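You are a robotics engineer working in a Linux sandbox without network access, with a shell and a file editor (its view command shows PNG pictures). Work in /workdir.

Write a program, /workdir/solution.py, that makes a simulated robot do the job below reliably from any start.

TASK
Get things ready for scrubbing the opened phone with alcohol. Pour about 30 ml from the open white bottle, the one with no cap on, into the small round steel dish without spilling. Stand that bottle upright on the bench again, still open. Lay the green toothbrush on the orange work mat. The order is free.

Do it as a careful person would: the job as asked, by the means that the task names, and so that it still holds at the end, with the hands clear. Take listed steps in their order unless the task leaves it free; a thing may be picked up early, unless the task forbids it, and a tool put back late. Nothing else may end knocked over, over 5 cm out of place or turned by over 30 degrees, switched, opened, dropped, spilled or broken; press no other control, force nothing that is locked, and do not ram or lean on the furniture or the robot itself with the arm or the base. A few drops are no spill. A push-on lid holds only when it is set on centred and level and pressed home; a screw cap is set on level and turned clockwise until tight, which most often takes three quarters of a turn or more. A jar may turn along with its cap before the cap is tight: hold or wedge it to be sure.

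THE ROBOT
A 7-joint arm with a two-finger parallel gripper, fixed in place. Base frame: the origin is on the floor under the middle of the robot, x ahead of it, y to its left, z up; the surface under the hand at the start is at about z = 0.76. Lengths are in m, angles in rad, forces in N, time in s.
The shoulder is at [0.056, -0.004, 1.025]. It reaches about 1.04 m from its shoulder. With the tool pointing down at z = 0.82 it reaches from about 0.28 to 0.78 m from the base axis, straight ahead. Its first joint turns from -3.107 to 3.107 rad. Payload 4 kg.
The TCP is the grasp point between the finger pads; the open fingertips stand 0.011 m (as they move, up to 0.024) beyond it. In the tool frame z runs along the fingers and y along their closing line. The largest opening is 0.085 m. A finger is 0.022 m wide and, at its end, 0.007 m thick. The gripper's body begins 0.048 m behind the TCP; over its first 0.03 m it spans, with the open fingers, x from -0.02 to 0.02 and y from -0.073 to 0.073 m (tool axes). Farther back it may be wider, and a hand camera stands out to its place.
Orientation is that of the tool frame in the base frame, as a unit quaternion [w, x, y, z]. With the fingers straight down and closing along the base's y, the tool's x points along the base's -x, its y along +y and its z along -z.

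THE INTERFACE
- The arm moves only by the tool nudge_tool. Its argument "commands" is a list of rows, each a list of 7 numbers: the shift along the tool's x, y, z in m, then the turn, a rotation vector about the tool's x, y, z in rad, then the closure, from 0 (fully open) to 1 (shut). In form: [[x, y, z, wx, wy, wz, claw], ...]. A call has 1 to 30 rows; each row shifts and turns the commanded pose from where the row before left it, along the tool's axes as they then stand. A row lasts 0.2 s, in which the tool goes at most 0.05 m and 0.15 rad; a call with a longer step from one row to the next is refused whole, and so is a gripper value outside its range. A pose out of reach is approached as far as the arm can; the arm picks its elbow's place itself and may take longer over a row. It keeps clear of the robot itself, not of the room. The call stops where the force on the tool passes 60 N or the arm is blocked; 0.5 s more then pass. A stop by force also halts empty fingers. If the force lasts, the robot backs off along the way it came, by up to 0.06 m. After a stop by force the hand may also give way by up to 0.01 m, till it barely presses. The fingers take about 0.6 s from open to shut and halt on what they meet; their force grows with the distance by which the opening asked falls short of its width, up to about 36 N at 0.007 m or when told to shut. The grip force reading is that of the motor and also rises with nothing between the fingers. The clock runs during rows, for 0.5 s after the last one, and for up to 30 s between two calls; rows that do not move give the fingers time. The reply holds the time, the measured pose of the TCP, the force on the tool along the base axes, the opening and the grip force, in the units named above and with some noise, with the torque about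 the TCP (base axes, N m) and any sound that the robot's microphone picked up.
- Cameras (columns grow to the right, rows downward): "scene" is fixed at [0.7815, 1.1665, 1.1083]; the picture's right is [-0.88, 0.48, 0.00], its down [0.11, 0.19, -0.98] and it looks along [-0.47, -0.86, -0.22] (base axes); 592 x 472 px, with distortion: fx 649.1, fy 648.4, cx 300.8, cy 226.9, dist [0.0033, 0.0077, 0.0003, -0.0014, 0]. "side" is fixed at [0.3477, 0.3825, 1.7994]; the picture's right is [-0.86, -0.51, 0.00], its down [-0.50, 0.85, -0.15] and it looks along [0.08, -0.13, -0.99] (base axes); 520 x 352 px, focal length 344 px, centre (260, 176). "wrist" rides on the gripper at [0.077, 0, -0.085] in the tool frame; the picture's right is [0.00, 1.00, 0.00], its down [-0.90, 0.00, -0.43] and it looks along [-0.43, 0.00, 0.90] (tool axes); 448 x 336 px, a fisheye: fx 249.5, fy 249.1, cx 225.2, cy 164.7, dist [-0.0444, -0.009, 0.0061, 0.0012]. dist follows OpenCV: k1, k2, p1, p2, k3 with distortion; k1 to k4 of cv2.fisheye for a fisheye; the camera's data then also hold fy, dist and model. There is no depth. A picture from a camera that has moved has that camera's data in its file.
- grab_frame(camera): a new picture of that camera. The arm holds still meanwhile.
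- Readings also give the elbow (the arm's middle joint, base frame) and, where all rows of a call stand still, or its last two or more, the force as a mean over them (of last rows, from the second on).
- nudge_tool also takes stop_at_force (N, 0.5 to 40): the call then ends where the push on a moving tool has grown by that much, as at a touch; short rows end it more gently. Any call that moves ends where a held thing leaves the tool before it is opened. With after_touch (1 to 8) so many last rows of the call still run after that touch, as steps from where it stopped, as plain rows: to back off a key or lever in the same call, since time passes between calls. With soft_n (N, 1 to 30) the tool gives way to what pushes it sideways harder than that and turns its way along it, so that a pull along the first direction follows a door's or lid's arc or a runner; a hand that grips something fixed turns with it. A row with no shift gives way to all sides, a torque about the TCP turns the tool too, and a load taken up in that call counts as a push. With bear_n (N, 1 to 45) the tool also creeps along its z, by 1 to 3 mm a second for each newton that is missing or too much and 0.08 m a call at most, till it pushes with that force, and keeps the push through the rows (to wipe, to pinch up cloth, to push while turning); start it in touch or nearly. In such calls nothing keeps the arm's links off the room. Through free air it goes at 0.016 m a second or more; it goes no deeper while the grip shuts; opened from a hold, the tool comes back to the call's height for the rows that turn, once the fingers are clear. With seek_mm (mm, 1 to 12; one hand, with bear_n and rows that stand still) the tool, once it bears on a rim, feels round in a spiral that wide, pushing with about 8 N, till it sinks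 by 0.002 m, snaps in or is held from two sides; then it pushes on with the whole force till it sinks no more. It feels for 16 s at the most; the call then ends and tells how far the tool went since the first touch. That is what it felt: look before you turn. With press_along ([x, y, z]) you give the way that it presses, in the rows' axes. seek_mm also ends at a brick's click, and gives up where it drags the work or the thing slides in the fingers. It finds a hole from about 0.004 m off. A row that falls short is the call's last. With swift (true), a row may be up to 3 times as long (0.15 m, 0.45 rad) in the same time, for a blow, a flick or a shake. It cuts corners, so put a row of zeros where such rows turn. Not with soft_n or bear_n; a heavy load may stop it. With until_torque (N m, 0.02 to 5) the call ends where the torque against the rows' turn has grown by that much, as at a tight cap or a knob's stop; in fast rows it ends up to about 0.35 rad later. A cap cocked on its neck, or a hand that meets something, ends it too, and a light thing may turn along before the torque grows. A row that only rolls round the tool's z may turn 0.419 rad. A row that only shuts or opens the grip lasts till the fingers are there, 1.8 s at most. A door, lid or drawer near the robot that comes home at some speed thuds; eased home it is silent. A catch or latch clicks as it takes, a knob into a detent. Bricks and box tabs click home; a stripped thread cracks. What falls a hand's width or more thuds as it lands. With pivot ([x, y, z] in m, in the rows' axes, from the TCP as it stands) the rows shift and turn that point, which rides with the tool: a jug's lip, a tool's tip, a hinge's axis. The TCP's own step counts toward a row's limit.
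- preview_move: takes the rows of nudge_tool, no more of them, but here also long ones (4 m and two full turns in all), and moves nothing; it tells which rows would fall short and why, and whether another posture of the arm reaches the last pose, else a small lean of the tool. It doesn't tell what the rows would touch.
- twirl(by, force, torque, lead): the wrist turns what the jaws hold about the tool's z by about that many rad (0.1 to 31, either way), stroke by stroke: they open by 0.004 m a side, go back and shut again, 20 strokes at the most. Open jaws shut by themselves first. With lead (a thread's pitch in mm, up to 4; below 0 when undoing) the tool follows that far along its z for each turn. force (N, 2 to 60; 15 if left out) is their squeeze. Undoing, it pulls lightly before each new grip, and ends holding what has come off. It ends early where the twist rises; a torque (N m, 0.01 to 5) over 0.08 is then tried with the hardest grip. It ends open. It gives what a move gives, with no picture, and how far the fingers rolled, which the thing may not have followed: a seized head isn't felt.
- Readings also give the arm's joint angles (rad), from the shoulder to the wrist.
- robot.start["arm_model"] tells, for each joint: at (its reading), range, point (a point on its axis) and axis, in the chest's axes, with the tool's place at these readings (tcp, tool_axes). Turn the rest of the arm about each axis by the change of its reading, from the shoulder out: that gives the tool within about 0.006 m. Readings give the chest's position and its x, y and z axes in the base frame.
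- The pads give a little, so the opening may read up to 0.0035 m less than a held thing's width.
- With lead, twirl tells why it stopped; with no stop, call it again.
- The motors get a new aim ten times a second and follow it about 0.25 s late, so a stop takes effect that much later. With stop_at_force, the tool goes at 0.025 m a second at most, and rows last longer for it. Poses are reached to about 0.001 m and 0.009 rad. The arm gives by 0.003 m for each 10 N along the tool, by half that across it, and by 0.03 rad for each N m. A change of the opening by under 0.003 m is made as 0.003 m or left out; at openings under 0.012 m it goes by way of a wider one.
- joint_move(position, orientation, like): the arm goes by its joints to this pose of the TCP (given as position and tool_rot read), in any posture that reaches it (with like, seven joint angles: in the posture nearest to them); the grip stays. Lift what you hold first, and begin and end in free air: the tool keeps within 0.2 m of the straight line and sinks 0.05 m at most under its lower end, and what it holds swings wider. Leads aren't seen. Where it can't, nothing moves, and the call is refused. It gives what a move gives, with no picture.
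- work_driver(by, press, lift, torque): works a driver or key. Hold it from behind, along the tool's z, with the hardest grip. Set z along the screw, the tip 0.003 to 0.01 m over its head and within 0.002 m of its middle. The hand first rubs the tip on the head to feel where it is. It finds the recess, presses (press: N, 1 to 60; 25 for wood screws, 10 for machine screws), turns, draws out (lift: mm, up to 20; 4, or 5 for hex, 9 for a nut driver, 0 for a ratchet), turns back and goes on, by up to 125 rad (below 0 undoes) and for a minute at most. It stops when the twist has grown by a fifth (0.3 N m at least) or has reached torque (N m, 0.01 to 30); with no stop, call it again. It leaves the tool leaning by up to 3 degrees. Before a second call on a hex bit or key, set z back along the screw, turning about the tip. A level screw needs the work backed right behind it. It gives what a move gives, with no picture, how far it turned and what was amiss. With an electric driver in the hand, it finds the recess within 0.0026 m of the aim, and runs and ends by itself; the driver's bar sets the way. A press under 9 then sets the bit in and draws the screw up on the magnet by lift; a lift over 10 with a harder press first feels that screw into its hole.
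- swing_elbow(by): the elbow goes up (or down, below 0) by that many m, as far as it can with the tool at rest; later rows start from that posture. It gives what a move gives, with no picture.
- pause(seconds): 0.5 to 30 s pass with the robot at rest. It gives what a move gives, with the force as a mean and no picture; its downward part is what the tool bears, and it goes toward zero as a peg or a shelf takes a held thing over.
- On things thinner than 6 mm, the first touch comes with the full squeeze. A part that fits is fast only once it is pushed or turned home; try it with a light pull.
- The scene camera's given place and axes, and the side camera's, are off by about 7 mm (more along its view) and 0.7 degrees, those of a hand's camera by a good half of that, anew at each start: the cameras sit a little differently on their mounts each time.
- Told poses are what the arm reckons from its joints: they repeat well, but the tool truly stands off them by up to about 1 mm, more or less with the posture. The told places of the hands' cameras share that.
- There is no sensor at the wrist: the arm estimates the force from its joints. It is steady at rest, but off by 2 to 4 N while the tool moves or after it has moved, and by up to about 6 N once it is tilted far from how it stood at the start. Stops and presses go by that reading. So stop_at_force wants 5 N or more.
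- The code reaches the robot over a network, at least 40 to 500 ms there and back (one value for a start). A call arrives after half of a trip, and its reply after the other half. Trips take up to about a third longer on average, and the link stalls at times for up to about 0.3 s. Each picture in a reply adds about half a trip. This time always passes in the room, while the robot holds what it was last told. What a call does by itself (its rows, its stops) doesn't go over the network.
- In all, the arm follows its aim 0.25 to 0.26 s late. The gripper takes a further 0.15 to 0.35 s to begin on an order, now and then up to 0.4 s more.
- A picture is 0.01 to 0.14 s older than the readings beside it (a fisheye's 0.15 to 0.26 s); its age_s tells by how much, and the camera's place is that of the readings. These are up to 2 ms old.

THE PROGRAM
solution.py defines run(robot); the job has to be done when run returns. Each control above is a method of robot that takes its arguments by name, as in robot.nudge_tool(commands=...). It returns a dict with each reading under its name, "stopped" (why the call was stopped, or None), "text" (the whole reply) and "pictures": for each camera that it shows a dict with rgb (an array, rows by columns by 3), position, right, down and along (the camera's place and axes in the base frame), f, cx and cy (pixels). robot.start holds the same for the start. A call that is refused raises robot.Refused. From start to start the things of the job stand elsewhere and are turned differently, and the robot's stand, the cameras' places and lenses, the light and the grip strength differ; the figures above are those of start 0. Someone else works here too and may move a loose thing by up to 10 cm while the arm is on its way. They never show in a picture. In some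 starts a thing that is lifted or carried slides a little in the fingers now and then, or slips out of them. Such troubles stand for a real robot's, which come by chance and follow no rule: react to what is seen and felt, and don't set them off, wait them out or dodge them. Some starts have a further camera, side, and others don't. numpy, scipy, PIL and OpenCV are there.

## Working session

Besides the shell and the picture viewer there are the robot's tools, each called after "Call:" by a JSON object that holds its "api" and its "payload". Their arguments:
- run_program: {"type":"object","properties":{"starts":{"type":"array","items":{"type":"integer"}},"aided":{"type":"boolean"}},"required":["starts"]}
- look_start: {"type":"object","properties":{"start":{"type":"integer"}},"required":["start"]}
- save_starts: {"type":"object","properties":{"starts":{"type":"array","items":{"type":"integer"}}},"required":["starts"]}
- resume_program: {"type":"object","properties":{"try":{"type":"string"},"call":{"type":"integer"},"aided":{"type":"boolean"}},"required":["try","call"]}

Start 0 reads:
clock: 0.0
position: [0.4598, 0.0227, 1.0867]
tool_rot: [0.001, -0.001, 1.0, 0.0]
contact_force: [0.0, 0.0, 0.0]
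torque: [0.0, 0.0, 0.0]
finger_gap: 0.0853
grip_force: 0.2
joint angles: [-0.794, 0.656, -1.587, 1.461, 0.661, 1.667, 2.421]
elbow: [0.228, -0.188, 1.3619]
chest position: [-0.0001, -0.0, 1.0248]
chest axes: [[1.0, 0.0004, 0.0], [-0.0004, 1.0, 0.0], [0.0, 0.0, 1.0]]
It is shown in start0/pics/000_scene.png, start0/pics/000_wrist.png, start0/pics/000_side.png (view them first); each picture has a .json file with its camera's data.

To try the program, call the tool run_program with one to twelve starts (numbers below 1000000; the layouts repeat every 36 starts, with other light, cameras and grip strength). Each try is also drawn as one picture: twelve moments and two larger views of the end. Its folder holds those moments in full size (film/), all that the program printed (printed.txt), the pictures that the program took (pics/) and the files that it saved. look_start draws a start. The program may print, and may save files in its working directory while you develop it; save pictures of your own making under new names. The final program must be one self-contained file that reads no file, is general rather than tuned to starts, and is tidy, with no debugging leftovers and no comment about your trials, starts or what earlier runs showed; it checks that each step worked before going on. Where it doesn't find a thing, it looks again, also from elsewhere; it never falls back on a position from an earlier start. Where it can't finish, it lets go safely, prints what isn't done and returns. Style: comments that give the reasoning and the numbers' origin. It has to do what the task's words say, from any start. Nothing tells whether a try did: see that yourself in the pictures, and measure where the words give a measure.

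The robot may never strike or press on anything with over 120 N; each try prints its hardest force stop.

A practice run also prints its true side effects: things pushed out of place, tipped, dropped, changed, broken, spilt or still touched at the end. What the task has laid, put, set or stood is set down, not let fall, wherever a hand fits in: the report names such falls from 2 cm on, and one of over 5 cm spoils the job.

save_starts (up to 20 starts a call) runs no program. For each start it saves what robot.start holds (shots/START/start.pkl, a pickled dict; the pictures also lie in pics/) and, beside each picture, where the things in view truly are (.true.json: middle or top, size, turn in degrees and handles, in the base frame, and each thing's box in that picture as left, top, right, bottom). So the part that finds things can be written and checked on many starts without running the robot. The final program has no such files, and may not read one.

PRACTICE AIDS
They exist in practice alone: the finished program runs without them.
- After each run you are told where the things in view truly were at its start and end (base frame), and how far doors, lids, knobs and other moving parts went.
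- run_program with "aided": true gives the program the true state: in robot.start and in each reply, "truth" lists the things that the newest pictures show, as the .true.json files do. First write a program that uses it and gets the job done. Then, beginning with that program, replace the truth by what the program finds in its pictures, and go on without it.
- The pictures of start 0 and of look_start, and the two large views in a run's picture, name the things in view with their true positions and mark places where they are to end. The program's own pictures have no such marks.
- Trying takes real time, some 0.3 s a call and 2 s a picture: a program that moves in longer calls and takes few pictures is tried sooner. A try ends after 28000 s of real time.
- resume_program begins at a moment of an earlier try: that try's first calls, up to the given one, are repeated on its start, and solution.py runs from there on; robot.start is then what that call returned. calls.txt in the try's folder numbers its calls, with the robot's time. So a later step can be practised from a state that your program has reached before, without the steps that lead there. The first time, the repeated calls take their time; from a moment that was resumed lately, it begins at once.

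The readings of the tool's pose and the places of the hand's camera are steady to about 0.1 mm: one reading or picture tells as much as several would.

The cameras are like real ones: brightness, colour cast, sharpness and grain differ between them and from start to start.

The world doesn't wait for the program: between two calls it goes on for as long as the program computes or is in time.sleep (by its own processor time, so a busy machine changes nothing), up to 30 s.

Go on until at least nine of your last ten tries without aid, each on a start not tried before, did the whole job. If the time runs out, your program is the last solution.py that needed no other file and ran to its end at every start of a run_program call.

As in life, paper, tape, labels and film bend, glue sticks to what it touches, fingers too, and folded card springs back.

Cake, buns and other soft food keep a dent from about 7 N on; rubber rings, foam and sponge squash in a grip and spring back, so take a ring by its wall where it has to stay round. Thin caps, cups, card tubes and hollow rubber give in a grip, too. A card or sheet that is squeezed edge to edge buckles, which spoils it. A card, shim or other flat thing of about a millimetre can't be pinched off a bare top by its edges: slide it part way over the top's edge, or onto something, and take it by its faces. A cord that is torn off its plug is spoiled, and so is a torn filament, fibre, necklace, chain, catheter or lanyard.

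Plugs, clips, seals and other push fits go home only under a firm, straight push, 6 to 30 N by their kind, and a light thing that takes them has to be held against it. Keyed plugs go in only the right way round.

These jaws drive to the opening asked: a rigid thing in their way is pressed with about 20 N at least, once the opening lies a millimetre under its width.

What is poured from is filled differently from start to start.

```bash
cd /workdir; ls -laR . | head -50; cat start0/pics/*.json; nproc; free -g; python3 -c "import cv2, scipy, numpy; print(cv2.__version__, scipy.__version__, numpy.__version__)"; python3 --version; pip list 2>/dev/null
```

```text
.:
total 16
drwxr-xr-x  4 agent agent 4096 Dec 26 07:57 .
drwxr-xr-x 22 root  root  4096 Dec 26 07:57 ..
drwxr-xr-x  2 agent agent 4096 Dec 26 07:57 pics
drwxr-xr-x  3 agent agent 4096 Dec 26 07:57 start0

./pics:
total 8
drwxr-xr-x 2 agent agent 4096 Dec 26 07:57 .
drwxr-xr-x 4 agent agent 4096 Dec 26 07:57 ..

./start0:
total 12
drwxr-xr-x 3 agent agent 4096 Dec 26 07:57 .
drwxr-xr-x 4 agent agent 4096 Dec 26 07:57 ..
drwxr-xr-x 2 agent agent 4096 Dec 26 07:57 pics

./start0/pics:
total 1068
drwxr-xr-x 2 agent agent   4096 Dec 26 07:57 .
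drwxr-xr-x 3 agent agent   4096 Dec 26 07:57 ..
-rw-r--r-- 1 agent agent    273 Jan  1  1970 000_scene.json
-rw-r--r-- 1 agent agent 463282 Jan  1  1970 000_scene.png
-rw-r--r-- 1 agent agent    198 Jan  1  1970 000_side.json
-rw-r--r-- 1 agent agent 352672 Jan  1  1970 000_side.png
-rw-r--r-- 1 agent agent    271 Jan  1  1970 000_wrist.json
-rw-r--r-- 1 agent agent 249723 Jan  1  1970 000_wrist.png
{"position": [0.7815, 1.1665, 1.1083], "right": [-0.8774, 0.4798, 0.0], "down": [0.106, 0.1939, -0.9753], "along": [-0.468, -0.8557, -0.221], "f": 649.1, "cx": 300.8, "cy": 226.9, "fy": 648.4, "dist": [0.0033, 0.0077, 0.0003, -0.0014, 0], "model": "radial", "age_s": 0.038}{"position": [0.3477, 0.3825, 1.7994], "right": [-0.8619, -0.5072, 0.0], "down": [-0.5011, 0.8516, -0.1539], "along": [0.0781, -0.1327, -0.9881], "f": 343.5, "cx": 260.0, "cy": 176.0, "age_s": 0.05}{"position": [0.3828, 0.0224, 1.1708], "right": [0.0011, 1.0, -0.0012], "down": [0.9017, -0.0005, 0.4324], "along": [0.4324, -0.0016, -0.9017], "f": 249.5, "cx": 225.2, "cy": 164.7, "fy": 249.1, "dist": [-0.0444, -0.009, 0.0061, 0.0012], "model": "fisheye", "age_s": 0.2}2
               total        used        free      shared  buff/cache   available
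Mem:               3           0           3           0           0           3
Swap:              0           0           0
4.12.0 1.16.1 2.3.5
Python 3.13.15
```

View /workdir/start0/pics/000_scene.png

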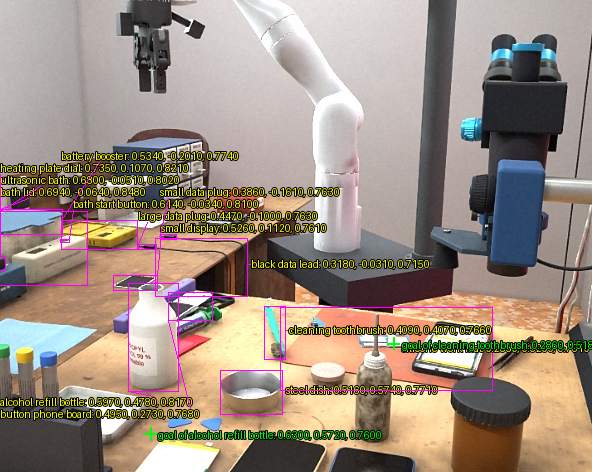

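View /workdir/start0/pics/000_wrist.png

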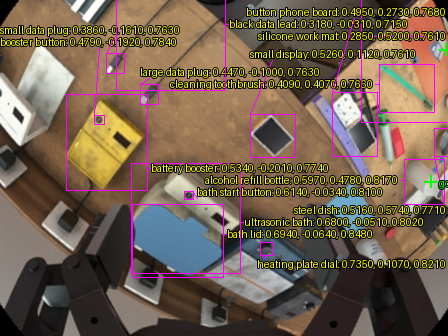

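View /workdir/start0/pics/000_side.png

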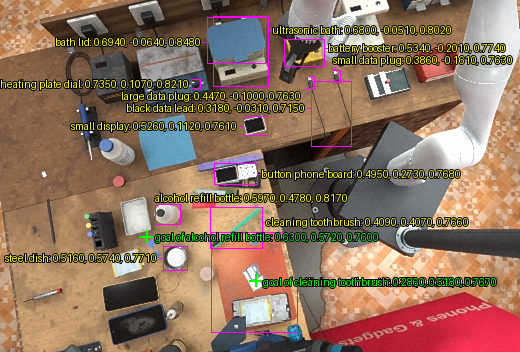

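Call:
{"api": "save_starts", "payload": {"starts": [0,1,2,3,4,5,6,7,8,9,10,11,12,13,14,15,16,17,18,19]}}

```text
shots/0: start.pkl, pics/000_scene.true.json, pics/000_wrist.true.json, pics/000_side.true.json
shots/1: start.pkl, pics/000_scene.true.json, pics/000_wrist.true.json, pics/000_side.true.json
shots/2: start.pkl, pics/000_scene.true.json, pics/000_wrist.true.json, pics/000_side.true.json
shots/3: start.pkl, pics/000_scene.true.json, pics/000_wrist.true.json, pics/000_side.true.json
shots/4: start.pkl, pics/000_scene.true.json, pics/000_wrist.true.json, pics/000_side.true.json
shots/5: start.pkl, pics/000_scene.true.json, pics/000_wrist.true.json, pics/000_side.true.json
shots/6: start.pkl, pics/000_scene.true.json, pics/000_wrist.true.json, pics/000_side.true.json
shots/7: start.pkl, pics/000_scene.true.json, pics/000_wrist.true.json, pics/000_side.true.json
shots/8: start.pkl, pics/000_scene.true.json, pics/000_wrist.true.json, pics/000_side.true.json
shots/9: start.pkl, pics/000_scene.true.json, pics/000_wrist.true.json, pics/000_side.true.json
shots/10: start.pkl, pics/000_scene.true.json, pics/000_wrist.true.json, pics/000_side.true.json
shots/11: start.pkl, pics/000_scene.true.json, pics/000_wrist.true.json, pics/000_side.true.json
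shots/12: start.pkl, pics/000_scene.true.json, pics/000_wrist.true.json, pics/000_side.true.json
shots/13: start.pkl, pics/000_scene.true.json, pics/000_wrist.true.json, pics/000_side.true.json
shots/14: start.pkl, pics/000_scene.true.json, pics/000_wrist.true.json, pics/000_side.true.json
shots/15: start.pkl, pics/000_scene.true.json, pics/000_wrist.true.json, pics/000_side.true.json
shots/16: start.pkl, pics/000_scene.true.json, pics/000_wrist.true.json, pics/000_side.true.json
shots/17: start.pkl, pics/000_scene.true.json, pics/000_wrist.true.json, pics/000_side.true.json
shots/18: start.pkl, pics/000_scene.true.json, pics/000_wrist.true.json, pics/000_side.true.json
shots/19: start.pkl, pics/000_scene.true.json, pics/000_wrist.true.json, pics/000_side.true.json
```

```bash
cd /workdir; ls -R shots/0; cat shots/0/pics/000_side.true.json; echo; python3 -c "
import pickle
d=pickle.load(open('shots/0/start.pkl','rb'))
for k,v in d.items():
    if k=='pictures':
        for c,p in v.items():
            print(c,{kk:(vv if kk!='rgb' else vv.shape) for kk,vv in p.items()})
    else: print(k,repr(v))
"
```

```text
shots/0:
pics
start.pkl

shots/0/pics:
000_scene.json
000_scene.png
000_scene.true.json
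000_side.json
000_side.png
000_side.true.json
000_wrist.json
000_wrist.png
000_wrist.true.json
{"time_s": 0.0, "things": [{"name": "alcohol refill bottle", "centre": [0.597, 0.478, 0.817], "size": [0.054, 0.054, 0.115], "yaw": 101.0, "tilt": 0, "foot_top_z": [0.76, 0.875], "box": [155, 204, 180, 224]}, {"name": "steel dish", "centre": [0.516, 0.574, 0.771], "size": [0.068, 0.066, 0.023], "yaw": 35.0, "tilt": 0, "foot_top_z": [0.76, 0.783], "box": [163, 246, 187, 270]}, {"name": "repair bench", "top": [0.63, 0.572, 0.76], "size": [1.318, 0.79], "yaw": -45.0}, {"name": "cleaning toothbrush", "centre": [0.409, 0.407, 0.766], "size": [0.185, 0.016, 0.01], "yaw": -109.0, "tilt": 1, "foot_top_z": [0.76, 0.772], "box": [210, 207, 262, 248]}, {"name": "silicone work mat", "centre": [0.285, 0.52, 0.761], "size": [0.257, 0.207, 0.002], "yaw": -47.0, "tilt": 0, "foot_top_z": [0.76, 0.762], "box": [211, 232, 297, 332]}, {"name": "bath start button", "centre": [0.614, -0.034, 0.81], "handles": [[0.614, -0.034, 0.811]], "moves": "slides", "axis": [0.0, 0.0, -1.0], "now": -0.0, "shut_open": [0.0, 0.002]}, {"name": "small display", "centre": [0.526, 0.112, 0.761], "size": [0.048, 0.063, 0.003], "yaw": -44.0, "tilt": 0, "foot_top_z": [0.76, 0.763], "box": [243, 116, 267, 135]}, {"name": "bath lid", "centre": [0.694, -0.064, 0.848], "handles": [[0.648, -0.019, 0.848]], "moves": "turns", "axis": [0.71, 0.71, 0.0], "pivot": [0.738, -0.109, 0.847], "now": -0.0, "shut_open": [0.0, 100.0], "box": [207, 17, 265, 63]}, {"name": "large data plug", "centre": [0.447, -0.1, 0.763], "size": [0.036, 0.014, 0.007], "yaw": -45.0, "tilt": 0, "foot_top_z": [0.76, 0.767], "box": [307, 76, 314, 88]}, {"name": "booster button", "centre": [0.479, -0.192, 0.784], "handles": [[0.479, -0.192, 0.785]], "moves": "slides",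 "axis": [0.0, 0.0, -1.0], "now": -0.0, "shut_open": [0.0, 0.002]}, {"name": "small data plug", "centre": [0.386, -0.161, 0.763], "size": [0.036, 0.014, 0.007], "yaw": -45.0, "tilt": 0, "foot_top_z": [0.76, 0.767], "box": [333, 70, 340, 82]}, {"name": "ultrasonic bath", "centre": [0.68, -0.051, 0.802], "size": [0.162, 0.156, 0.085], "yaw": -135.0, "tilt": 0, "foot_top_z": [0.76, 0.845], "box": [213, 16, 268, 86]}, {"name": "heating plate dial", "centre": [0.735, 0.107, 0.821], "handles": [[0.735, 0.107, 0.822]], "moves": "turns", "axis": [0.0, 0.0, -1.0], "pivot": [0.735, 0.107, 0.812], "now": 0.0, "shut_open": [0.0, 180.0], "box": [191, 79, 200, 88]}, {"name": "battery booster", "centre": [0.534, -0.201, 0.774], "size": [0.105, 0.15, 0.028], "yaw": -135.0, "tilt": 0, "foot_top_z": [0.76, 0.788], "box": [284, 39, 324, 66]}, {"name": "black data lead", "centre": [0.318, -0.031, 0.715], "corners": [[0.435, -0.088, 0.762], [0.318, 0.027, 0.737], [0.259, -0.031, 0.737], [0.374, -0.149, 0.762]], "top_z": 0.767, "box": [311, 81, 351, 146]}, {"name": "button phone board", "centre": [0.495, 0.273, 0.768], "size": [0.052, 0.126, 0.004], "yaw": -51.0, "tilt": 0, "foot_top_z": [0.766, 0.77], "box": [214, 163, 257, 184]}]}
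stopped None
text 'clock: 0.0\nposition: [0.4598, 0.0227, 1.0867]\ntool_rot: [0.001, -0.001, 1.0, 0.0]\ncontact_force: [0.0, 0.0, 0.0]\ntorque: [0.0, 0.0, 0.0]\nfinger_gap: 0.0853\ngrip_force: 0.2\njoint angles: [-0.794, 0.656, -1.587, 1.461, 0.661, 1.667, 2.421]\nelbow: [0.228, -0.188, 1.3619]\nchest position: [-0.0001, -0.0, 1.0248]\nchest axes: [[1.0, 0.0004, 0.0], [-0.0004, 1.0, 0.0], [0.0, 0.0, 1.0]]'
clock 0.0
position [0.4598, 0.0227, 1.0867]
tool_rot [0.001, -0.001, 1.0, 0.0]
contact_force [0.0, 0.0, 0.0]
torque [0.0, 0.0, 0.0]
finger_gap 0.0853
grip_force 0.2
joint angles [-0.794, 0.656, -1.587, 1.461, 0.661, 1.667, 2.421]
elbow [0.228, -0.188, 1.3619]
chest position [-0.0001, -0.0, 1.0248]
chest axes [[1.0, 0.0004, 0.0], [-0.0004, 1.0, 0.0], [0.0, 0.0, 1.0]]
scene {'position': array([0.7815, 1.1665, 1.1083]), 'right': array([-0.8774,  0.4798,  0.    ]), 'down': array([ 0.106 ,  0.1939, -0.9753]), 'along': array([-0.468 , -0.8557, -0.221 ]), 'f': 649.1, 'cx': 300.8, 'cy': 226.9, 'fy': 648.4, 'dist': array([ 0.0033,  0.0077,  0.0003, -0.0014,  0.    ]), 'model': 'radial', 'age_s': 0.038, 'rgb': (472, 592, 3)}
wrist {'position': array([0.3828, 0.0224, 1.1708]), 'right': array([ 0.0011,  1.    , -0.0012]), 'down': array([ 9.017e-01, -5.000e-04,  4.324e-01]), 'along': array([ 0.4324, -0.0016, -0.9017]), 'f': 249.5, 'cx': 225.2, 'cy': 164.7, 'fy': 249.1, 'dist': array([-0.0444, -0.009 ,  0.0061,  0.0012]), 'model': 'fisheye', 'age_s': 0.2, 'rgb': (336, 448, 3)}
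side {'position': array([0.3477, 0.3825, 1.7994]), 'right': array([-0.8619, -0.5072,  0.    ]), 'down': array([-0.5011,  0.8516, -0.1539]), 'along': array([ 0.0781, -0.1327, -0.9881]), 'f': 343.5, 'cx': 260.0, 'cy': 176.0, 'age_s': 0.05, 'rgb': (352, 520, 3)}
arm_model {'at': [-0.79447, 0.65677, -1.58738, 1.46102, 0.66218, 1.66679, 2.42042], 'range': [[-3.05433, 3.05433], [-2.19911, 2.19911], [-3.05433, 3.05433], [0.03491, 2.53073], [-3.05433, 3.05433], [-2.04204, 2.04204], [-3.05433, 3.05433]], 'point': [[0.06, 0.0, -0.1284], [0.0562, -0.0038, 0.0], [0.1416, -0.0999, 0.1666], [0.228, -0.188, 0.3371], [0.3801, -0.0474, 0.3612], [0.4591, 0.0224, 0.3714], [0.4593, 0.0225, 0.204]], 'axis': [[0.0, 0.0, 1.0], [0.7135, 0.7006, 0.0], [-0.4278, 0.4357, -0.7919], [-0.5666, 0.5534, 0.6105], [-0.7469, -0.6578, -0.0969], [-0.6608, 0.7505, -0.0017], [-0.0019, 0.0006, 1.0]], 'slides': [False, False, False, False, False, False, False], 'tcp': [0.4596, 0.0224, 0.0619], 'tool_axes': [[-1.0, -0.0007, -0.0019], [-0.0007, 1.0, -0.0006], [0.0019, -0.0006, -1.0]]}
```

Call:
{"api": "save_starts", "payload": {"starts": [20,21,22,23,24,25,26,27,28,29,30,31,32,33,34,35,36,37,38,39]}}

```text
shots/20: start.pkl, pics/000_scene.true.json, pics/000_wrist.true.json, pics/000_side.true.json
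shots/21: start.pkl, pics/000_scene.true.json, pics/000_wrist.true.json, pics/000_side.true.json
shots/22: start.pkl, pics/000_scene.true.json, pics/000_wrist.true.json, pics/000_side.true.json
shots/23: start.pkl, pics/000_scene.true.json, pics/000_wrist.true.json, pics/000_side.true.json
shots/24: start.pkl, pics/000_scene.true.json, pics/000_wrist.true.json, pics/000_side.true.json
shots/25: start.pkl, pics/000_scene.true.json, pics/000_wrist.true.json, pics/000_side.true.json
shots/26: start.pkl, pics/000_scene.true.json, pics/000_wrist.true.json, pics/000_side.true.json
shots/27: start.pkl, pics/000_scene.true.json, pics/000_wrist.true.json, pics/000_side.true.json
shots/28: start.pkl, pics/000_scene.true.json, pics/000_wrist.true.json, pics/000_side.true.json
shots/29: start.pkl, pics/000_scene.true.json, pics/000_wrist.true.json, pics/000_side.true.json
shots/30: start.pkl, pics/000_scene.true.json, pics/000_wrist.true.json, pics/000_side.true.json
shots/31: start.pkl, pics/000_scene.true.json, pics/000_wrist.true.json, pics/000_side.true.json
shots/32: start.pkl, pics/000_scene.true.json, pics/000_wrist.true.json, pics/000_side.true.json
shots/33: start.pkl, pics/000_scene.true.json, pics/000_wrist.true.json, pics/000_side.true.json
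shots/34: start.pkl, pics/000_scene.true.json, pics/000_wrist.true.json, pics/000_side.true.json
shots/35: start.pkl, pics/000_scene.true.json, pics/000_wrist.true.json, pics/000_side.true.json
shots/36: start.pkl, pics/000_scene.true.json, pics/000_wrist.true.json, pics/000_side.true.json
shots/37: start.pkl, pics/000_scene.true.json, pics/000_wrist.true.json, pics/000_side.true.json
shots/38: start.pkl, pics/000_scene.true.json, pics/000_wrist.true.json, pics/000_side.true.json
shots/39: start.pkl, pics/000_scene.true.json, pics/000_wrist.true.json, pics/000_side.true.json
```

```bash
cd /workdir; cat > t_list.py <<'E'
import pickle,json,glob,sys,numpy as np
for s in sorted(int(x.split('/')[1]) for x in glob.glob('shots/*')):
    d=pickle.load(open(f'shots/{s}/start.pkl','rb'))
    T={}
    for f in glob.glob(f'shots/{s}/pics/*.true.json'):
        for t in json.load(open(f))['things']: T[t['name']]=t
    def g(n):
        t=T.get(n)
        return '-' if t is None else f"{t.get('centre',t.get('top'))} {t['yaw']:.0f}"
    print(s,list(d['pictures']),d['position'],'\n   B',g('alcohol refill bottle'),T['alcohol refill bottle']['size'],'D',g('steel dish'),T['steel dish']['size'],'\n   T',g('cleaning toothbrush'),T['cleaning toothbrush']['size'],'M',g('silicone work mat'),T['silicone work mat']['size'],'bench',g('repair bench'))
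E
python3 t_list.py
```

```text
0 ['scene', 'wrist', 'side'] [0.4598, 0.0227, 1.0867] 
   B [0.597, 0.478, 0.817] 101 [0.054, 0.054, 0.115] D [0.516, 0.574, 0.771] 35 [0.068, 0.066, 0.023] 
   T [0.409, 0.407, 0.766] -109 [0.185, 0.016, 0.01] M [0.285, 0.52, 0.761] -47 [0.257, 0.207, 0.002] bench [0.63, 0.572, 0.76] -45
1 ['scene', 'wrist', 'side'] [0.3954, 0.2347, 1.1164] 
   B [0.554, 0.44, 0.817] 163 [0.054, 0.054, 0.115] D [0.487, 0.541, 0.771] -19 [0.068, 0.066, 0.023] 
   T [0.409, 0.336, 0.766] -109 [0.185, 0.016, 0.01] M [0.285, 0.449, 0.761] -47 [0.257, 0.207, 0.002] bench [0.63, 0.502, 0.76] -45
2 ['scene', 'wrist', 'side'] [0.4576, 0.0438, 1.0727] 
   B [0.568, 0.301, 0.817] 33 [0.054, 0.054, 0.115] D [0.438, 0.439, 0.771] -45 [0.068, 0.066, 0.023] 
   T [0.374, 0.23, 0.766] -109 [0.185, 0.016, 0.01] M [0.25, 0.343, 0.761] -47 [0.257, 0.207, 0.002] bench [0.595, 0.396, 0.76] -45
3 ['scene', 'wrist', 'side'] [0.4534, 0.3061, 1.0365] 
   B [0.579, 0.351, 0.817] -152 [0.054, 0.054, 0.115] D [0.403, 0.544, 0.771] -45 [0.068, 0.066, 0.023] 
   T [0.351, 0.36, 0.765] -114 [0.185, 0.016, 0.01] M [0.215, 0.449, 0.761] -47 [0.257, 0.207, 0.002] bench [0.559, 0.501, 0.76] -45
4 ['scene', 'wrist', 'side'] [0.4294, 0.3327, 1.0535] 
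   B [0.549, 0.393, 0.817] -104 [0.054, 0.054, 0.115] D [0.47, 0.48, 0.771] 38 [0.068, 0.066, 0.023] 
   T [0.374, 0.301, 0.766] -109 [0.185, 0.016, 0.01] M [0.25, 0.414, 0.761] -47 [0.257, 0.207, 0.002] bench [0.594, 0.466, 0.76] -45
5 ['scene', 'wrist', 'side'] [0.5399, -0.0631, 1.0183] 
   B [0.668, 0.36, 0.817] -139 [0.054, 0.054, 0.115] D [0.519, 0.509, 0.771] -22 [0.068, 0.066, 0.023] 
   T [0.444, 0.301, 0.766] -109 [0.185, 0.016, 0.01] M [0.321, 0.414, 0.761] -47 [0.257, 0.207, 0.002] bench [0.665, 0.466, 0.76] -45
6 ['scene', 'wrist', 'side'] [0.5421, -0.0318, 1.022] 
   B [0.69, 0.331, 0.817] 94 [0.054, 0.054, 0.115] D [0.544, 0.474, 0.771] -45 [0.068, 0.066, 0.023] 
   T [0.48, 0.266, 0.766] -109 [0.185, 0.016, 0.01] M [0.356, 0.378, 0.761] -47 [0.257, 0.207, 0.002] bench [0.701, 0.431, 0.76] -45
7 ['scene', 'wrist', 'side'] [0.3597, -0.1096, 1.1231] 
   B [0.584, -0.359, 0.817] 49 [0.054, 0.054, 0.115] D [0.545, -0.474, 0.771] -135 [0.068, 0.066, 0.023] 
   T [0.336, -0.409, 0.766] 161 [0.185, 0.016, 0.01] M [0.449, -0.285, 0.761] -137 [0.257, 0.207, 0.002] bench [0.501, -0.63, 0.76] -135
8 ['scene', 'wrist', 'side'] [0.0974, 0.4493, 1.0448] 
   B [0.569, 0.519, 0.817] 132 [0.054, 0.054, 0.115] D [0.544, 0.615, 0.771] -45 [0.068, 0.066, 0.023] 
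   T [0.48, 0.407, 0.766] -109 [0.185, 0.016, 0.01] M [0.356, 0.52, 0.761] -47 [0.257, 0.207, 0.002] bench [0.701, 0.572, 0.76] -45
9 ['scene', 'wrist', 'side'] [0.5019, 0.1349, 1.0267] 
   B [0.518, 0.415, 0.817] -141 [0.054, 0.054, 0.115] D [0.403, 0.545, 0.771] -45 [0.068, 0.066, 0.023] 
   T [0.338, 0.336, 0.766] -109 [0.185, 0.016, 0.01] M [0.215, 0.449, 0.761] -47 [0.257, 0.207, 0.002] bench [0.559, 0.502, 0.76] -45
10 ['scene', 'wrist', 'side'] [0.4486, 0.0769, 1.0597] 
   B [0.614, 0.466, 0.817] -92 [0.054, 0.054, 0.115] D [0.522, 0.574, 0.771] -130 [0.068, 0.066, 0.023] 
   T [0.392, 0.378, 0.766] -100 [0.185, 0.016, 0.01] M [0.285, 0.52, 0.761] -47 [0.257, 0.207, 0.002] bench [0.63, 0.572, 0.76] -45
11 ['scene', 'wrist', 'side'] [0.0717, 0.3687, 1.2036] 
   B [0.489, 0.448, 0.817] 30 [0.054, 0.054, 0.115] D [0.438, 0.509, 0.771] -45 [0.068, 0.066, 0.023] 
   T [0.374, 0.301, 0.766] -109 [0.185, 0.016, 0.01] M [0.25, 0.413, 0.761] -47 [0.257, 0.207, 0.002] bench [0.595, 0.466, 0.76] -45
12 ['scene', 'wrist', 'side'] [0.4267, 0.1324, 1.063] 
   B [0.655, 0.333, 0.817] 142 [0.054, 0.054, 0.115] D [0.493, 0.536, 0.771] 142 [0.068, 0.066, 0.023] 
   T [0.409, 0.336, 0.766] -109 [0.185, 0.016, 0.01] M [0.285, 0.449, 0.761] -47 [0.257, 0.207, 0.002] bench [0.63, 0.502, 0.76] -45
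13 ['scene', 'wrist', 'side'] [0.2217, 0.4025, 1.0781] 
   B [0.469, 0.451, 0.817] 75 [0.054, 0.054, 0.115] D [0.412, 0.543, 0.771] 180 [0.068, 0.066, 0.023] 
   T [0.349, 0.333, 0.766] -101 [0.185, 0.016, 0.01] M [0.215, 0.449, 0.761] -47 [0.257, 0.207, 0.002] bench [0.559, 0.502, 0.76] -45
14 ['scene', 'wrist', 'side'] [0.3515, 0.3383, 1.0755] 
   B [0.823, -0.099, 0.817] 172 [0.054, 0.054, 0.115] D [0.82, 0.05, 0.771] -90 [0.068, 0.066, 0.023] 
   T [0.627, -0.052, 0.766] -154 [0.185, 0.016, 0.01] M [0.619, 0.115, 0.761] -92 [0.257, 0.207, 0.002] bench [0.9, -0.091, 0.76] -90
15 ['scene', 'wrist', 'side'] [0.3237, 0.3267, 1.0283] 
   B [0.68, 0.265, 0.817] 148 [0.054, 0.054, 0.115] D [0.359, 0.511, 0.771] -38 [0.068, 0.066, 0.023] 
   T [0.409, 0.265, 0.766] -109 [0.185, 0.016, 0.01] M [0.285, 0.378, 0.761] -47 [0.257, 0.207, 0.002] bench [0.63, 0.431, 0.76] -45
16 ['scene', 'wrist', 'side'] [0.0624, 0.3716, 1.0833] 
   B [0.682, 0.42, 0.817] -54 [0.054, 0.054, 0.115] D [0.58, 0.509, 0.771] -45 [0.068, 0.066, 0.023] 
   T [0.515, 0.301, 0.766] -109 [0.185, 0.016, 0.01] M [0.391, 0.414, 0.761] -47 [0.257, 0.207, 0.002] bench [0.736, 0.466, 0.76] -45
17 ['scene', 'wrist', 'side'] [0.4585, 0.0403, 1.0682] 
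   B [0.711, 0.432, 0.817] 55 [0.054, 0.054, 0.115] D [0.58, 0.58, 0.771] -45 [0.068, 0.066, 0.023] 
   T [0.515, 0.372, 0.766] -109 [0.185, 0.016, 0.01] M [0.391, 0.484, 0.761] -47 [0.257, 0.207, 0.002] bench [0.736, 0.537, 0.76] -45
18 ['scene', 'wrist', 'side'] [0.37, 0.2959, 1.0365] 
   B [0.59, 0.498, 0.817] -102 [0.054, 0.054, 0.115] D [0.482, 0.62, 0.771] 31 [0.068, 0.066, 0.023] 
   T [0.409, 0.407, 0.766] -109 [0.185, 0.016, 0.01] M [0.285, 0.52, 0.761] -47 [0.257, 0.207, 0.002] bench [0.63, 0.572, 0.76] -45
19 ['scene', 'wrist', 'side'] [0.2404, 0.3927, 1.072] 
   B [0.505, 0.506, 0.817] -160 [0.054, 0.054, 0.115] D [0.438, 0.58, 0.771] -45 [0.068, 0.066, 0.023] 
   T [0.374, 0.371, 0.766] -109 [0.185, 0.016, 0.01] M [0.25, 0.484, 0.761] -47 [0.257, 0.207, 0.002] bench [0.595, 0.537, 0.76] -45
20 ['scene', 'wrist', 'side'] [0.3296, 0.3202, 1.0996] 
   B [0.545, 0.433, 0.817] 126 [0.054, 0.054, 0.115] D [0.475, 0.559, 0.771] -121 [0.068, 0.066, 0.023] 
   T [0.409, 0.336, 0.766] -109 [0.185, 0.016, 0.01] M [0.285, 0.449, 0.761] -47 [0.257, 0.207, 0.002] bench [0.63, 0.501, 0.76] -45
21 ['scene', 'wrist', 'side'] [0.4412, 0.3168, 1.0573] 
   B [0.563, 0.432, 0.817] -126 [0.054, 0.054, 0.115] D [0.383, 0.564, 0.771] -134 [0.068, 0.066, 0.023] 
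   T [0.409, 0.336, 0.766] -109 [0.185, 0.016, 0.01] M [0.285, 0.449, 0.761] -47 [0.257, 0.207, 0.002] bench [0.63, 0.502, 0.76] -45
22 ['scene', 'wrist', 'side'] [0.2546, 0.3829, 1.0836] 
   B [0.74, 0.323, 0.817] -133 [0.054, 0.054, 0.115] D [0.509, 0.509, 0.771] -45 [0.068, 0.066, 0.023] 
   T [0.444, 0.301, 0.766] -109 [0.185, 0.016, 0.01] M [0.321, 0.414, 0.761] -47 [0.257, 0.207, 0.002] bench [0.665, 0.466, 0.76] -45
23 ['scene', 'wrist', 'side'] [0.2596, 0.3794, 1.0289] 
   B [0.674, 0.382, 0.817] -127 [0.054, 0.054, 0.115] D [0.544, 0.545, 0.771] -45 [0.068, 0.066, 0.023] 
   T [0.444, 0.313, 0.766] -115 [0.185, 0.016, 0.01] M [0.356, 0.449, 0.761] -47 [0.257, 0.207, 0.002] bench [0.701, 0.502, 0.76] -45
24 ['scene', 'wrist', 'side'] [0.4472, 0.1063, 1.1143] 
   B [0.552, 0.319, 0.817] 74 [0.054, 0.054, 0.115] D [0.462, 0.419, 0.771] 44 [0.068, 0.066, 0.023] 
   T [0.374, 0.23, 0.766] -109 [0.185, 0.016, 0.01] M [0.25, 0.343, 0.761] -47 [0.257, 0.207, 0.002] bench [0.595, 0.396, 0.76] -45
25 ['scene', 'wrist', 'side'] [0.0767, 0.4477, 1.0245] 
   B [0.577, 0.488, 0.817] -45 [0.054, 0.054, 0.115] D [0.544, 0.615, 0.771] -45 [0.068, 0.066, 0.023] 
   T [0.48, 0.407, 0.766] -109 [0.185, 0.016, 0.01] M [0.356, 0.52, 0.761] -47 [0.257, 0.207, 0.002] bench [0.701, 0.572, 0.76] -45
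26 ['scene', 'wrist', 'side'] [0.4983, 0.023, 0.9834] 
   B [0.616, 0.339, 0.817] -172 [0.054, 0.054, 0.115] D [0.444, 0.436, 0.771] -65 [0.068, 0.066, 0.023] 
   T [0.48, 0.195, 0.766] -109 [0.185, 0.016, 0.01] M [0.356, 0.307, 0.761] -47 [0.257, 0.207, 0.002] bench [0.701, 0.36, 0.76] -45
27 ['scene', 'wrist', 'side'] [0.0696, 0.3692, 1.2032] 
   B [0.607, 0.317, 0.817] -141 [0.054, 0.054, 0.115] D [0.486, 0.473, 0.771] -161 [0.068, 0.066, 0.023] 
   T [0.409, 0.265, 0.766] -109 [0.185, 0.016, 0.01] M [0.285, 0.378, 0.761] -47 [0.257, 0.207, 0.002] bench [0.63, 0.431, 0.76] -45
28 ['scene', 'wrist', 'side'] [0.121, 0.4217, 1.0712] 
   B [0.64, 0.49, 0.817] 72 [0.054, 0.054, 0.115] D [0.58, 0.58, 0.771] -45 [0.068, 0.066, 0.023] 
   T [0.515, 0.371, 0.766] -109 [0.185, 0.016, 0.01] M [0.392, 0.484, 0.761] -47 [0.257, 0.207, 0.002] bench [0.736, 0.537, 0.76] -45
29 ['scene', 'wrist', 'side'] [0.4418, 0.1274, 1.021] 
   B [0.619, 0.503, 0.817] 165 [0.054, 0.054, 0.115] D [0.544, 0.615, 0.771] -45 [0.068, 0.066, 0.023] 
   T [0.48, 0.407, 0.766] -109 [0.185, 0.016, 0.01] M [0.356, 0.52, 0.761] -47 [0.257, 0.207, 0.002] bench [0.701, 0.572, 0.76] -45
30 ['scene', 'wrist', 'side'] [0.4415, 0.1277, 1.1212] 
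   B [0.528, 0.416, 0.817] 36 [0.054, 0.054, 0.115] D [0.438, 0.509, 0.771] -45 [0.068, 0.066, 0.023] 
   T [0.374, 0.301, 0.766] -109 [0.185, 0.016, 0.01] M [0.25, 0.413, 0.761] -47 [0.257, 0.207, 0.002] bench [0.595, 0.466, 0.76] -45
31 ['scene', 'wrist', 'side'] [0.4117, 0.2049, 1.1137] 
   B [0.484, 0.432, 0.817] 164 [0.054, 0.054, 0.115] D [0.438, 0.509, 0.771] -45 [0.068, 0.066, 0.023] 
   T [0.374, 0.301, 0.766] -109 [0.185, 0.016, 0.01] M [0.25, 0.414, 0.761] -47 [0.257, 0.207, 0.002] bench [0.594, 0.466, 0.76] -45
32 ['scene', 'wrist', 'side'] [0.0425, 0.3741, 1.2034] 
   B [0.525, 0.387, 0.817] 49 [0.054, 0.054, 0.115] D [0.342, 0.538, 0.771] 29 [0.068, 0.066, 0.023] 
   T [0.374, 0.301, 0.766] -109 [0.185, 0.016, 0.01] M [0.25, 0.414, 0.761] -47 [0.257, 0.207, 0.002] bench [0.594, 0.466, 0.76] -45
33 ['scene', 'wrist', 'side'] [0.4626, 0.2857, 1.0424] 
   B [0.627, 0.373, 0.817] 120 [0.054, 0.054, 0.115] D [0.469, 0.502, 0.771] 137 [0.068, 0.066, 0.023] 
   T [0.383, 0.391, 0.766] -111 [0.185, 0.016, 0.01] M [0.25, 0.484, 0.761] -47 [0.257, 0.207, 0.002] bench [0.594, 0.537, 0.76] -45
34 ['scene', 'wrist', 'side'] [0.3854, 0.1879, 1.1004] 
   B [0.543, 0.392, 0.817] 94 [0.054, 0.054, 0.115] D [0.509, 0.509, 0.771] -45 [0.068, 0.066, 0.023] 
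   T [0.407, 0.29, 0.766] -125 [0.185, 0.016, 0.01] M [0.321, 0.414, 0.761] -47 [0.257, 0.207, 0.002] bench [0.665, 0.466, 0.76] -45
35 ['scene', 'wrist', 'side'] [0.4852, 0.2436, 1.0805] 
   B [0.546, 0.506, 0.817] 50 [0.054, 0.054, 0.115] D [0.474, 0.615, 0.771] -45 [0.068, 0.066, 0.023] 
   T [0.409, 0.407, 0.766] -109 [0.185, 0.016, 0.01] M [0.285, 0.52, 0.761] -47 [0.257, 0.207, 0.002] bench [0.63, 0.572, 0.76] -45
36 ['scene', 'wrist', 'side'] [0.0772, 0.3682, 1.0372] 
   B [0.597, 0.478, 0.817] 101 [0.054, 0.054, 0.115] D [0.516, 0.574, 0.771] 35 [0.068, 0.066, 0.023] 
   T [0.409, 0.407, 0.766] -109 [0.185, 0.016, 0.01] M [0.285, 0.52, 0.761] -47 [0.257, 0.207, 0.002] bench [0.63, 0.572, 0.76] -45
37 ['scene', 'wrist', 'side'] [0.2263, 0.3548, 1.1181] 
   B [0.554, 0.44, 0.817] 163 [0.054, 0.054, 0.115] D [0.487, 0.541, 0.771] -19 [0.068, 0.066, 0.023] 
   T [0.409, 0.336, 0.766] -109 [0.185, 0.016, 0.01] M [0.285, 0.449, 0.761] -47 [0.257, 0.207, 0.002] bench [0.63, 0.502, 0.76] -45
38 ['scene', 'wrist', 'side'] [0.4566, -0.0575, 1.0852] 
   B [0.568, 0.301, 0.817] 33 [0.054, 0.054, 0.115] D [0.438, 0.439, 0.771] -45 [0.068, 0.066, 0.023] 
   T [0.374, 0.23, 0.766] -109 [0.185, 0.016, 0.01] M [0.25, 0.343, 0.761] -47 [0.257, 0.207, 0.002] bench [0.595, 0.396, 0.76] -45
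39 ['scene', 'wrist', 'side'] [0.3575, 0.2888, 1.1084] 
   B [0.579, 0.352, 0.817] -152 [0.054, 0.054, 0.115] D [0.403, 0.545, 0.771] -45 [0.068, 0.066, 0.023] 
   T [0.351, 0.36, 0.765] -114 [0.185, 0.016, 0.01] M [0.215, 0.449, 0.761] -47 [0.257, 0.207, 0.002] bench [0.559, 0.502, 0.76] -45
```

```bash
cd /workdir; mkdir -p v; cat > t_mont.py <<'E'
import pickle,sys,numpy as np,cv2
cam=sys.argv[1]; out=sys.argv[2]; cols=int(sys.argv[3]); sc=float(sys.argv[4])
ims=[]
for s in sys.argv[5:]:
    d=pickle.load(open(f'shots/{s}/start.pkl','rb'))
    im=cv2.cvtColor(d['pictures'][cam]['rgb'],cv2.COLOR_RGB2BGR)
    im=cv2.resize(im,None,fx=sc,fy=sc,interpolation=cv2.INTER_CUBIC if sc>1 else cv2.INTER_AREA)
    cv2.putText(im,s,(5,25),0,0.9,(0,255,255),2); ims.append(im)
H=max(i.shape[0] for i in ims);W=max(i.shape[1] for i in ims)
ims=[cv2.copyMakeBorder(i,0,H-i.shape[0],0,W-i.shape[1],0) for i in ims]
while len(ims)%cols: ims.append(np.zeros_like(ims[0]))
cv2.imwrite(out,np.vstack([np.hstack(ims[i:i+cols]) for i in range(0,len(ims),cols)]))
E
python3 t_mont.py scene v/a.png 1 2.5 0; python3 t_mont.py side v/b.png 1 3 0; python3 t_mont.py scene v/c.png 3 1 1 2 3 4 5 6 7 8 9;  python3 t_mont.py side v/d.png 3 1.2 1 2 3 4 5 6 7 8 14
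python3 - <<'E'
import pickle,numpy as np
for s in range(40):
    d=pickle.load(open(f'/workdir/shots/{s}/start.pkl','rb'))
    p=d['pictures']
    print(s,d['tool_rot'],*[ (c,np.round(p[c]['position'],2).tolist(),p[c]['rgb'].shape[:2],p[c]['f']) for c in p], d['chest position'])
E
```

```text
0 [0.001, -0.001, 1.0, 0.0] ('scene', [0.78, 1.17, 1.11], (472, 592), 649.1) ('wrist', [0.38, 0.02, 1.17], (336, 448), 249.5) ('side', [0.35, 0.38, 1.8], (352, 520), 343.5) [-0.0001, -0.0, 1.0248]
1 [0.0, 0.0, 1.0, 0.0] ('scene', [0.31, -0.35, 1.1], (472, 592), 649.1) ('wrist', [0.32, 0.23, 1.2], (336, 448), 249.5) ('side', [0.58, 0.62, 1.67], (352, 520), 408.6) [0.0001, -0.0001, 1.0249]
2 [0.0, 0.0, 1.0, 0.0] ('scene', [0.66, 0.96, 1.1], (472, 592), 639.8) ('wrist', [0.38, 0.04, 1.16], (336, 448), 249.5) ('side', [0.49, 0.2, 1.7], (352, 520), 483.6) [-0.0002, -0.0, 1.0249]
3 [0.0, 0.0, 1.0, 0.0] ('scene', [0.75, -0.24, 1.08], (472, 592), 621.9) ('wrist', [0.38, 0.31, 1.12], (336, 448), 249.5) ('side', [0.34, 0.44, 1.72], (352, 520), 461.9) [-0.0, -0.0001, 1.0248]
4 [0.0, -0.001, 1.0, 0.0] ('scene', [0.55, -0.34, 1.13], (472, 592), 600.8) ('wrist', [0.35, 0.33, 1.14], (336, 448), 249.5) ('side', [0.16, 0.64, 1.66], (352, 520), 483.6) [0.0001, 0.0001, 1.0249]
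5 [0.0, -0.001, 1.0, 0.0] ('scene', [1.17, -0.02, 1.23], (472, 592), 552.9) ('wrist', [0.46, -0.06, 1.1], (336, 448), 249.5) ('side', [0.35, 0.25, 1.76], (352, 520), 409.1) [-0.0001, -0.0, 1.0249]
6 [0.001, -0.002, 1.0, -0.001] ('scene', [1.2, 0.37, 1.25], (472, 592), 649.1) ('wrist', [0.47, -0.03, 1.11], (336, 448), 249.5) ('side', [0.3, 0.27, 1.73], (352, 520), 348.5) [0.0001, -0.0, 1.0245]
7 [0.0, 0.0, 1.0, 0.0] ('scene', [-0.13, -0.81, 1.22], (472, 592), 568.7) ('wrist', [0.28, -0.11, 1.21], (336, 448), 249.5) ('side', [0.3, -0.33, 1.72], (352, 520), 345.7) [0.0001, -0.0002, 1.0249]
8 [0.0, -0.001, 1.0, 0.0] ('scene', [1.16, 0.34, 1.09], (472, 592), 649.1) ('wrist', [0.02, 0.45, 1.13], (336, 448), 249.5) ('side', [0.36, 0.45, 1.73], (352, 520), 396.3) [0.0, 0.0001, 1.0248]
9 [0.0, 0.0, 1.0, -0.001] ('scene', [1.06, 0.08, 1.11], (472, 592), 649.1) ('wrist', [0.43, 0.14, 1.11], (336, 448), 249.5) ('side', [0.38, 0.45, 1.74], (352, 520), 436.1) [-0.0, -0.0001, 1.0248]
10 [0.001, -0.002, 1.0, 0.0] ('scene', [0.97, 0.98, 1.07], (472, 592), 646.8) ('wrist', [0.37, 0.08, 1.14], (336, 448), 249.5) ('side', [0.2, 0.6, 1.71], (352, 520), 483.6) [0.0001, -0.0, 1.0248]
11 [0.0, 0.0, 1.0, 0.0] ('scene', [0.56, -0.33, 1.1], (472, 592), 588.8) ('wrist', [-0.01, 0.37, 1.29], (336, 448), 249.5) ('side', [0.36, 0.63, 1.72], (352, 520), 483.6) [0.0, 0.0001, 1.0248]
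12 [0.0, 0.0, 1.0, 0.0] ('scene', [0.55, 1.07, 1.26], (472, 592), 643.5) ('wrist', [0.35, 0.13, 1.15], (336, 448), 249.5) ('side', [0.52, 0.22, 1.7], (352, 520), 483.6) [0.0, -0.0001, 1.0248]
13 [0.0, -0.001, 1.0, -0.001] ('scene', [1.37, 0.38, 1.17], (472, 592), 649.1) ('wrist', [0.15, 0.4, 1.16], (336, 448), 249.5) ('side', [0.48, 0.51, 1.7], (352, 520), 370.9) [-0.0, -0.0, 1.0247]
14 [0.0, 0.0, 1.0, 0.0] ('scene', [0.12, -0.48, 1.25], (472, 592), 532.5) ('wrist', [0.27, 0.34, 1.16], (336, 448), 249.5) ('side', [0.66, -0.06, 1.75], (352, 520), 385.2) [0.0002, -0.0, 1.0247]
15 [0.0, 0.0, 1.0, 0.0] ('scene', [1.02, -0.08, 1.22], (472, 592), 631.5) ('wrist', [0.24, 0.33, 1.11], (336, 448), 249.5) ('side', [0.52, 0.37, 1.72], (352, 520), 354.1) [-0.0001, 0.0001, 1.0248]
16 [0.0, 0.0, 1.0, 0.0] ('scene', [0.78, 1.07, 1.24], (472, 592), 625.7) ('wrist', [-0.01, 0.37, 1.17], (336, 448), 249.5) ('side', [0.34, 0.32, 1.76], (352, 520), 344.9) [0.0001, 0.0, 1.0248]
17 [-0.003, 0.0, 1.0, 0.004] ('scene', [1.02, -0.15, 1.22], (472, 592), 537.5) ('wrist', [0.38, 0.04, 1.15], (336, 448), 249.5) ('side', [0.56, 0.44, 1.77], (352, 520), 344.2) [0.0, 0.0, 1.0248]
18 [0.0, 0.0, 1.0, 0.0] ('scene', [1.05, 0.63, 1.24], (472, 592), 649.1) ('wrist', [0.29, 0.3, 1.12], (336, 448), 249.5) ('side', [0.1, 0.48, 1.68], (352, 520), 423.9) [0.0, 0.0001, 1.0246]
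19 [0.0, -0.001, 1.0, 0.0] ('scene', [0.69, 1.07, 1.24], (472, 592), 649.1) ('wrist', [0.16, 0.39, 1.16], (336, 448), 249.5) ('side', [0.48, 0.6, 1.7], (352, 520), 414.7) [0.0, 0.0001, 1.0249]
20 [0.0, -0.001, 1.0, 0.0] ('scene', [1.06, 0.35, 1.24], (472, 592), 649.1) ('wrist', [0.25, 0.32, 1.18], (336, 448), 249.5) ('side', [0.56, 0.62, 1.68], (352, 520), 424.7) [-0.0001, 0.0001, 1.0247]
21 [0.0, 0.0, 1.0, 0.0] ('scene', [0.61, 1.13, 1.12], (472, 592), 649.1) ('wrist', [0.36, 0.32, 1.14], (336, 448), 249.5) ('side', [0.39, 0.37, 1.73], (352, 520), 357.3) [-0.0001, 0.0001, 1.0248]
22 [0.0, 0.0, 1.0, 0.0] ('scene', [1.16, 0.06, 1.12], (472, 592), 649.1) ('wrist', [0.18, 0.38, 1.17], (336, 448), 249.5) ('side', [0.58, 0.06, 1.69], (352, 520), 483.6) [0.0, -0.0001, 1.0249]
23 [0.0, 0.0, 1.0, 0.0] ('scene', [0.76, -0.26, 1.21], (472, 592), 580.4) ('wrist', [0.18, 0.38, 1.11], (336, 448), 249.5) ('side', [0.52, 0.4, 1.72], (352, 520), 336.3) [-0.0001, 0.0002, 1.0247]
24 [0.0, 0.0, 1.0, 0.0] ('scene', [0.31, -0.46, 1.09], (472, 592), 630.1) ('wrist', [0.37, 0.11, 1.2], (336, 448), 249.5) ('side', [0.25, 0.27, 1.71], (352, 520), 363.4) [-0.0, -0.0002, 1.0248]
25 [0.0, -0.001, 1.0, -0.001] ('scene', [1.1, 0.28, 1.22], (472, 592), 649.1) ('wrist', [0.0, 0.45, 1.11], (336, 448), 249.5) ('side', [0.46, 0.6, 1.73], (352, 520), 443.7) [0.0001, 0.0002, 1.0249]
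26 [0.0, 0.001, 1.0, 0.0] ('scene', [1.16, 0.08, 1.11], (472, 592), 649.1) ('wrist', [0.42, 0.02, 1.07], (336, 448), 249.5) ('side', [0.45, 0.15, 1.71], (352, 520), 483.6) [-0.0001, -0.0001, 1.0247]
27 [0.0, 0.0, 1.0, 0.0] ('scene', [0.34, -0.41, 1.29], (472, 592), 619.3) ('wrist', [-0.01, 0.37, 1.29], (336, 448), 249.5) ('side', [0.52, 0.36, 1.77], (352, 520), 318.4) [0.0001, 0.0002, 1.0246]
28 [0.0, 0.0, 1.0, 0.0] ('scene', [0.39, -0.59, 1.38], (472, 592), 649.1) ('wrist', [0.04, 0.42, 1.16], (336, 448), 249.5) ('side', [0.58, 0.28, 1.7], (352, 520), 475.0) [0.0, -0.0, 1.0249]
29 [0.0, 0.0, 1.0, 0.0] ('scene', [0.72, 1.12, 1.25], (472, 592), 649.1) ('wrist', [0.36, 0.13, 1.11], (336, 448), 249.5) ('side', [0.85, 0.67, 1.98], (352, 520), 483.6) [0.0001, 0.0, 1.0247]
30 [0.0, 0.0, 1.0, 0.0] ('scene', [0.95, 0.73, 1.19], (472, 592), 633.8) ('wrist', [0.36, 0.13, 1.21], (336, 448), 249.5) ('side', [0.08, 0.24, 1.66], (352, 520), 340.8) [0.0, 0.0, 1.0247]
31 [0.0, -0.001, 1.0, 0.0] ('scene', [1.05, 0.43, 1.18], (472, 592), 649.1) ('wrist', [0.33, 0.2, 1.2], (336, 448), 249.5) ('side', [0.38, 0.27, 1.72], (352, 520), 483.6) [0.0, -0.0001, 1.0248]
32 [0.0, -0.001, 1.0, 0.001] ('scene', [0.99, 0.07, 1.17], (472, 592), 581.5) ('wrist', [-0.03, 0.37, 1.29], (336, 448), 249.5) ('side', [0.41, 0.34, 1.75], (352, 520), 316.4) [-0.0, 0.0002, 1.0247]
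33 [0.001, -0.001, 1.0, 0.0] ('scene', [0.77, -0.23, 1.09], (472, 592), 615.2) ('wrist', [0.39, 0.29, 1.13], (336, 448), 249.5) ('side', [0.04, 0.4, 1.67], (352, 520), 363.3) [0.0, 0.0, 1.0249]
34 [0.0, -0.001, 1.0, 0.001] ('scene', [1.0, 0.06, 1.27], (472, 592), 612.9) ('wrist', [0.31, 0.19, 1.18], (336, 448), 249.5) ('side', [0.12, 0.25, 1.69], (352, 520), 355.4) [-0.0001, 0.0, 1.0247]
35 [0.0, -0.001, 1.0, -0.001] ('scene', [1.08, 0.53, 1.23], (472, 592), 649.1) ('wrist', [0.41, 0.24, 1.16], (336, 448), 249.5) ('side', [0.42, 0.26, 1.68], (352, 520), 483.6) [0.0003, 0.0, 1.0247]
36 [0.0, 0.0, 1.0, 0.0] ('scene', [1.11, 0.48, 1.12], (472, 592), 632.5) ('wrist', [0.0, 0.37, 1.12], (336, 448), 249.5) ('side', [0.4, 0.62, 1.71], (352, 520), 483.6) [0.0, 0.0001, 1.0249]
37 [0.001, 0.0, 1.0, 0.0] ('scene', [0.71, -0.22, 1.18], (472, 592), 587.1) ('wrist', [0.15, 0.35, 1.2], (336, 448), 249.5) ('side', [0.37, 0.38, 1.73], (352, 520), 402.1) [0.0001, 0.0001, 1.0247]
38 [0.001, 0.001, 1.0, 0.0] ('scene', [1.09, 0.07, 1.22], (472, 592), 593.0) ('wrist', [0.38, -0.06, 1.17], (336, 448), 249.5) ('side', [0.5, 0.47, 1.7], (352, 520), 441.4) [0.0002, -0.0002, 1.0249]
39 [0.0, -0.001, 1.0, 0.0] ('scene', [0.61, -0.32, 1.07], (472, 592), 579.6) ('wrist', [0.28, 0.29, 1.19], (336, 448), 249.5) ('side', [0.37, 0.42, 1.72], (352, 520), 461.0) [-0.0, 0.0, 1.0247]
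```

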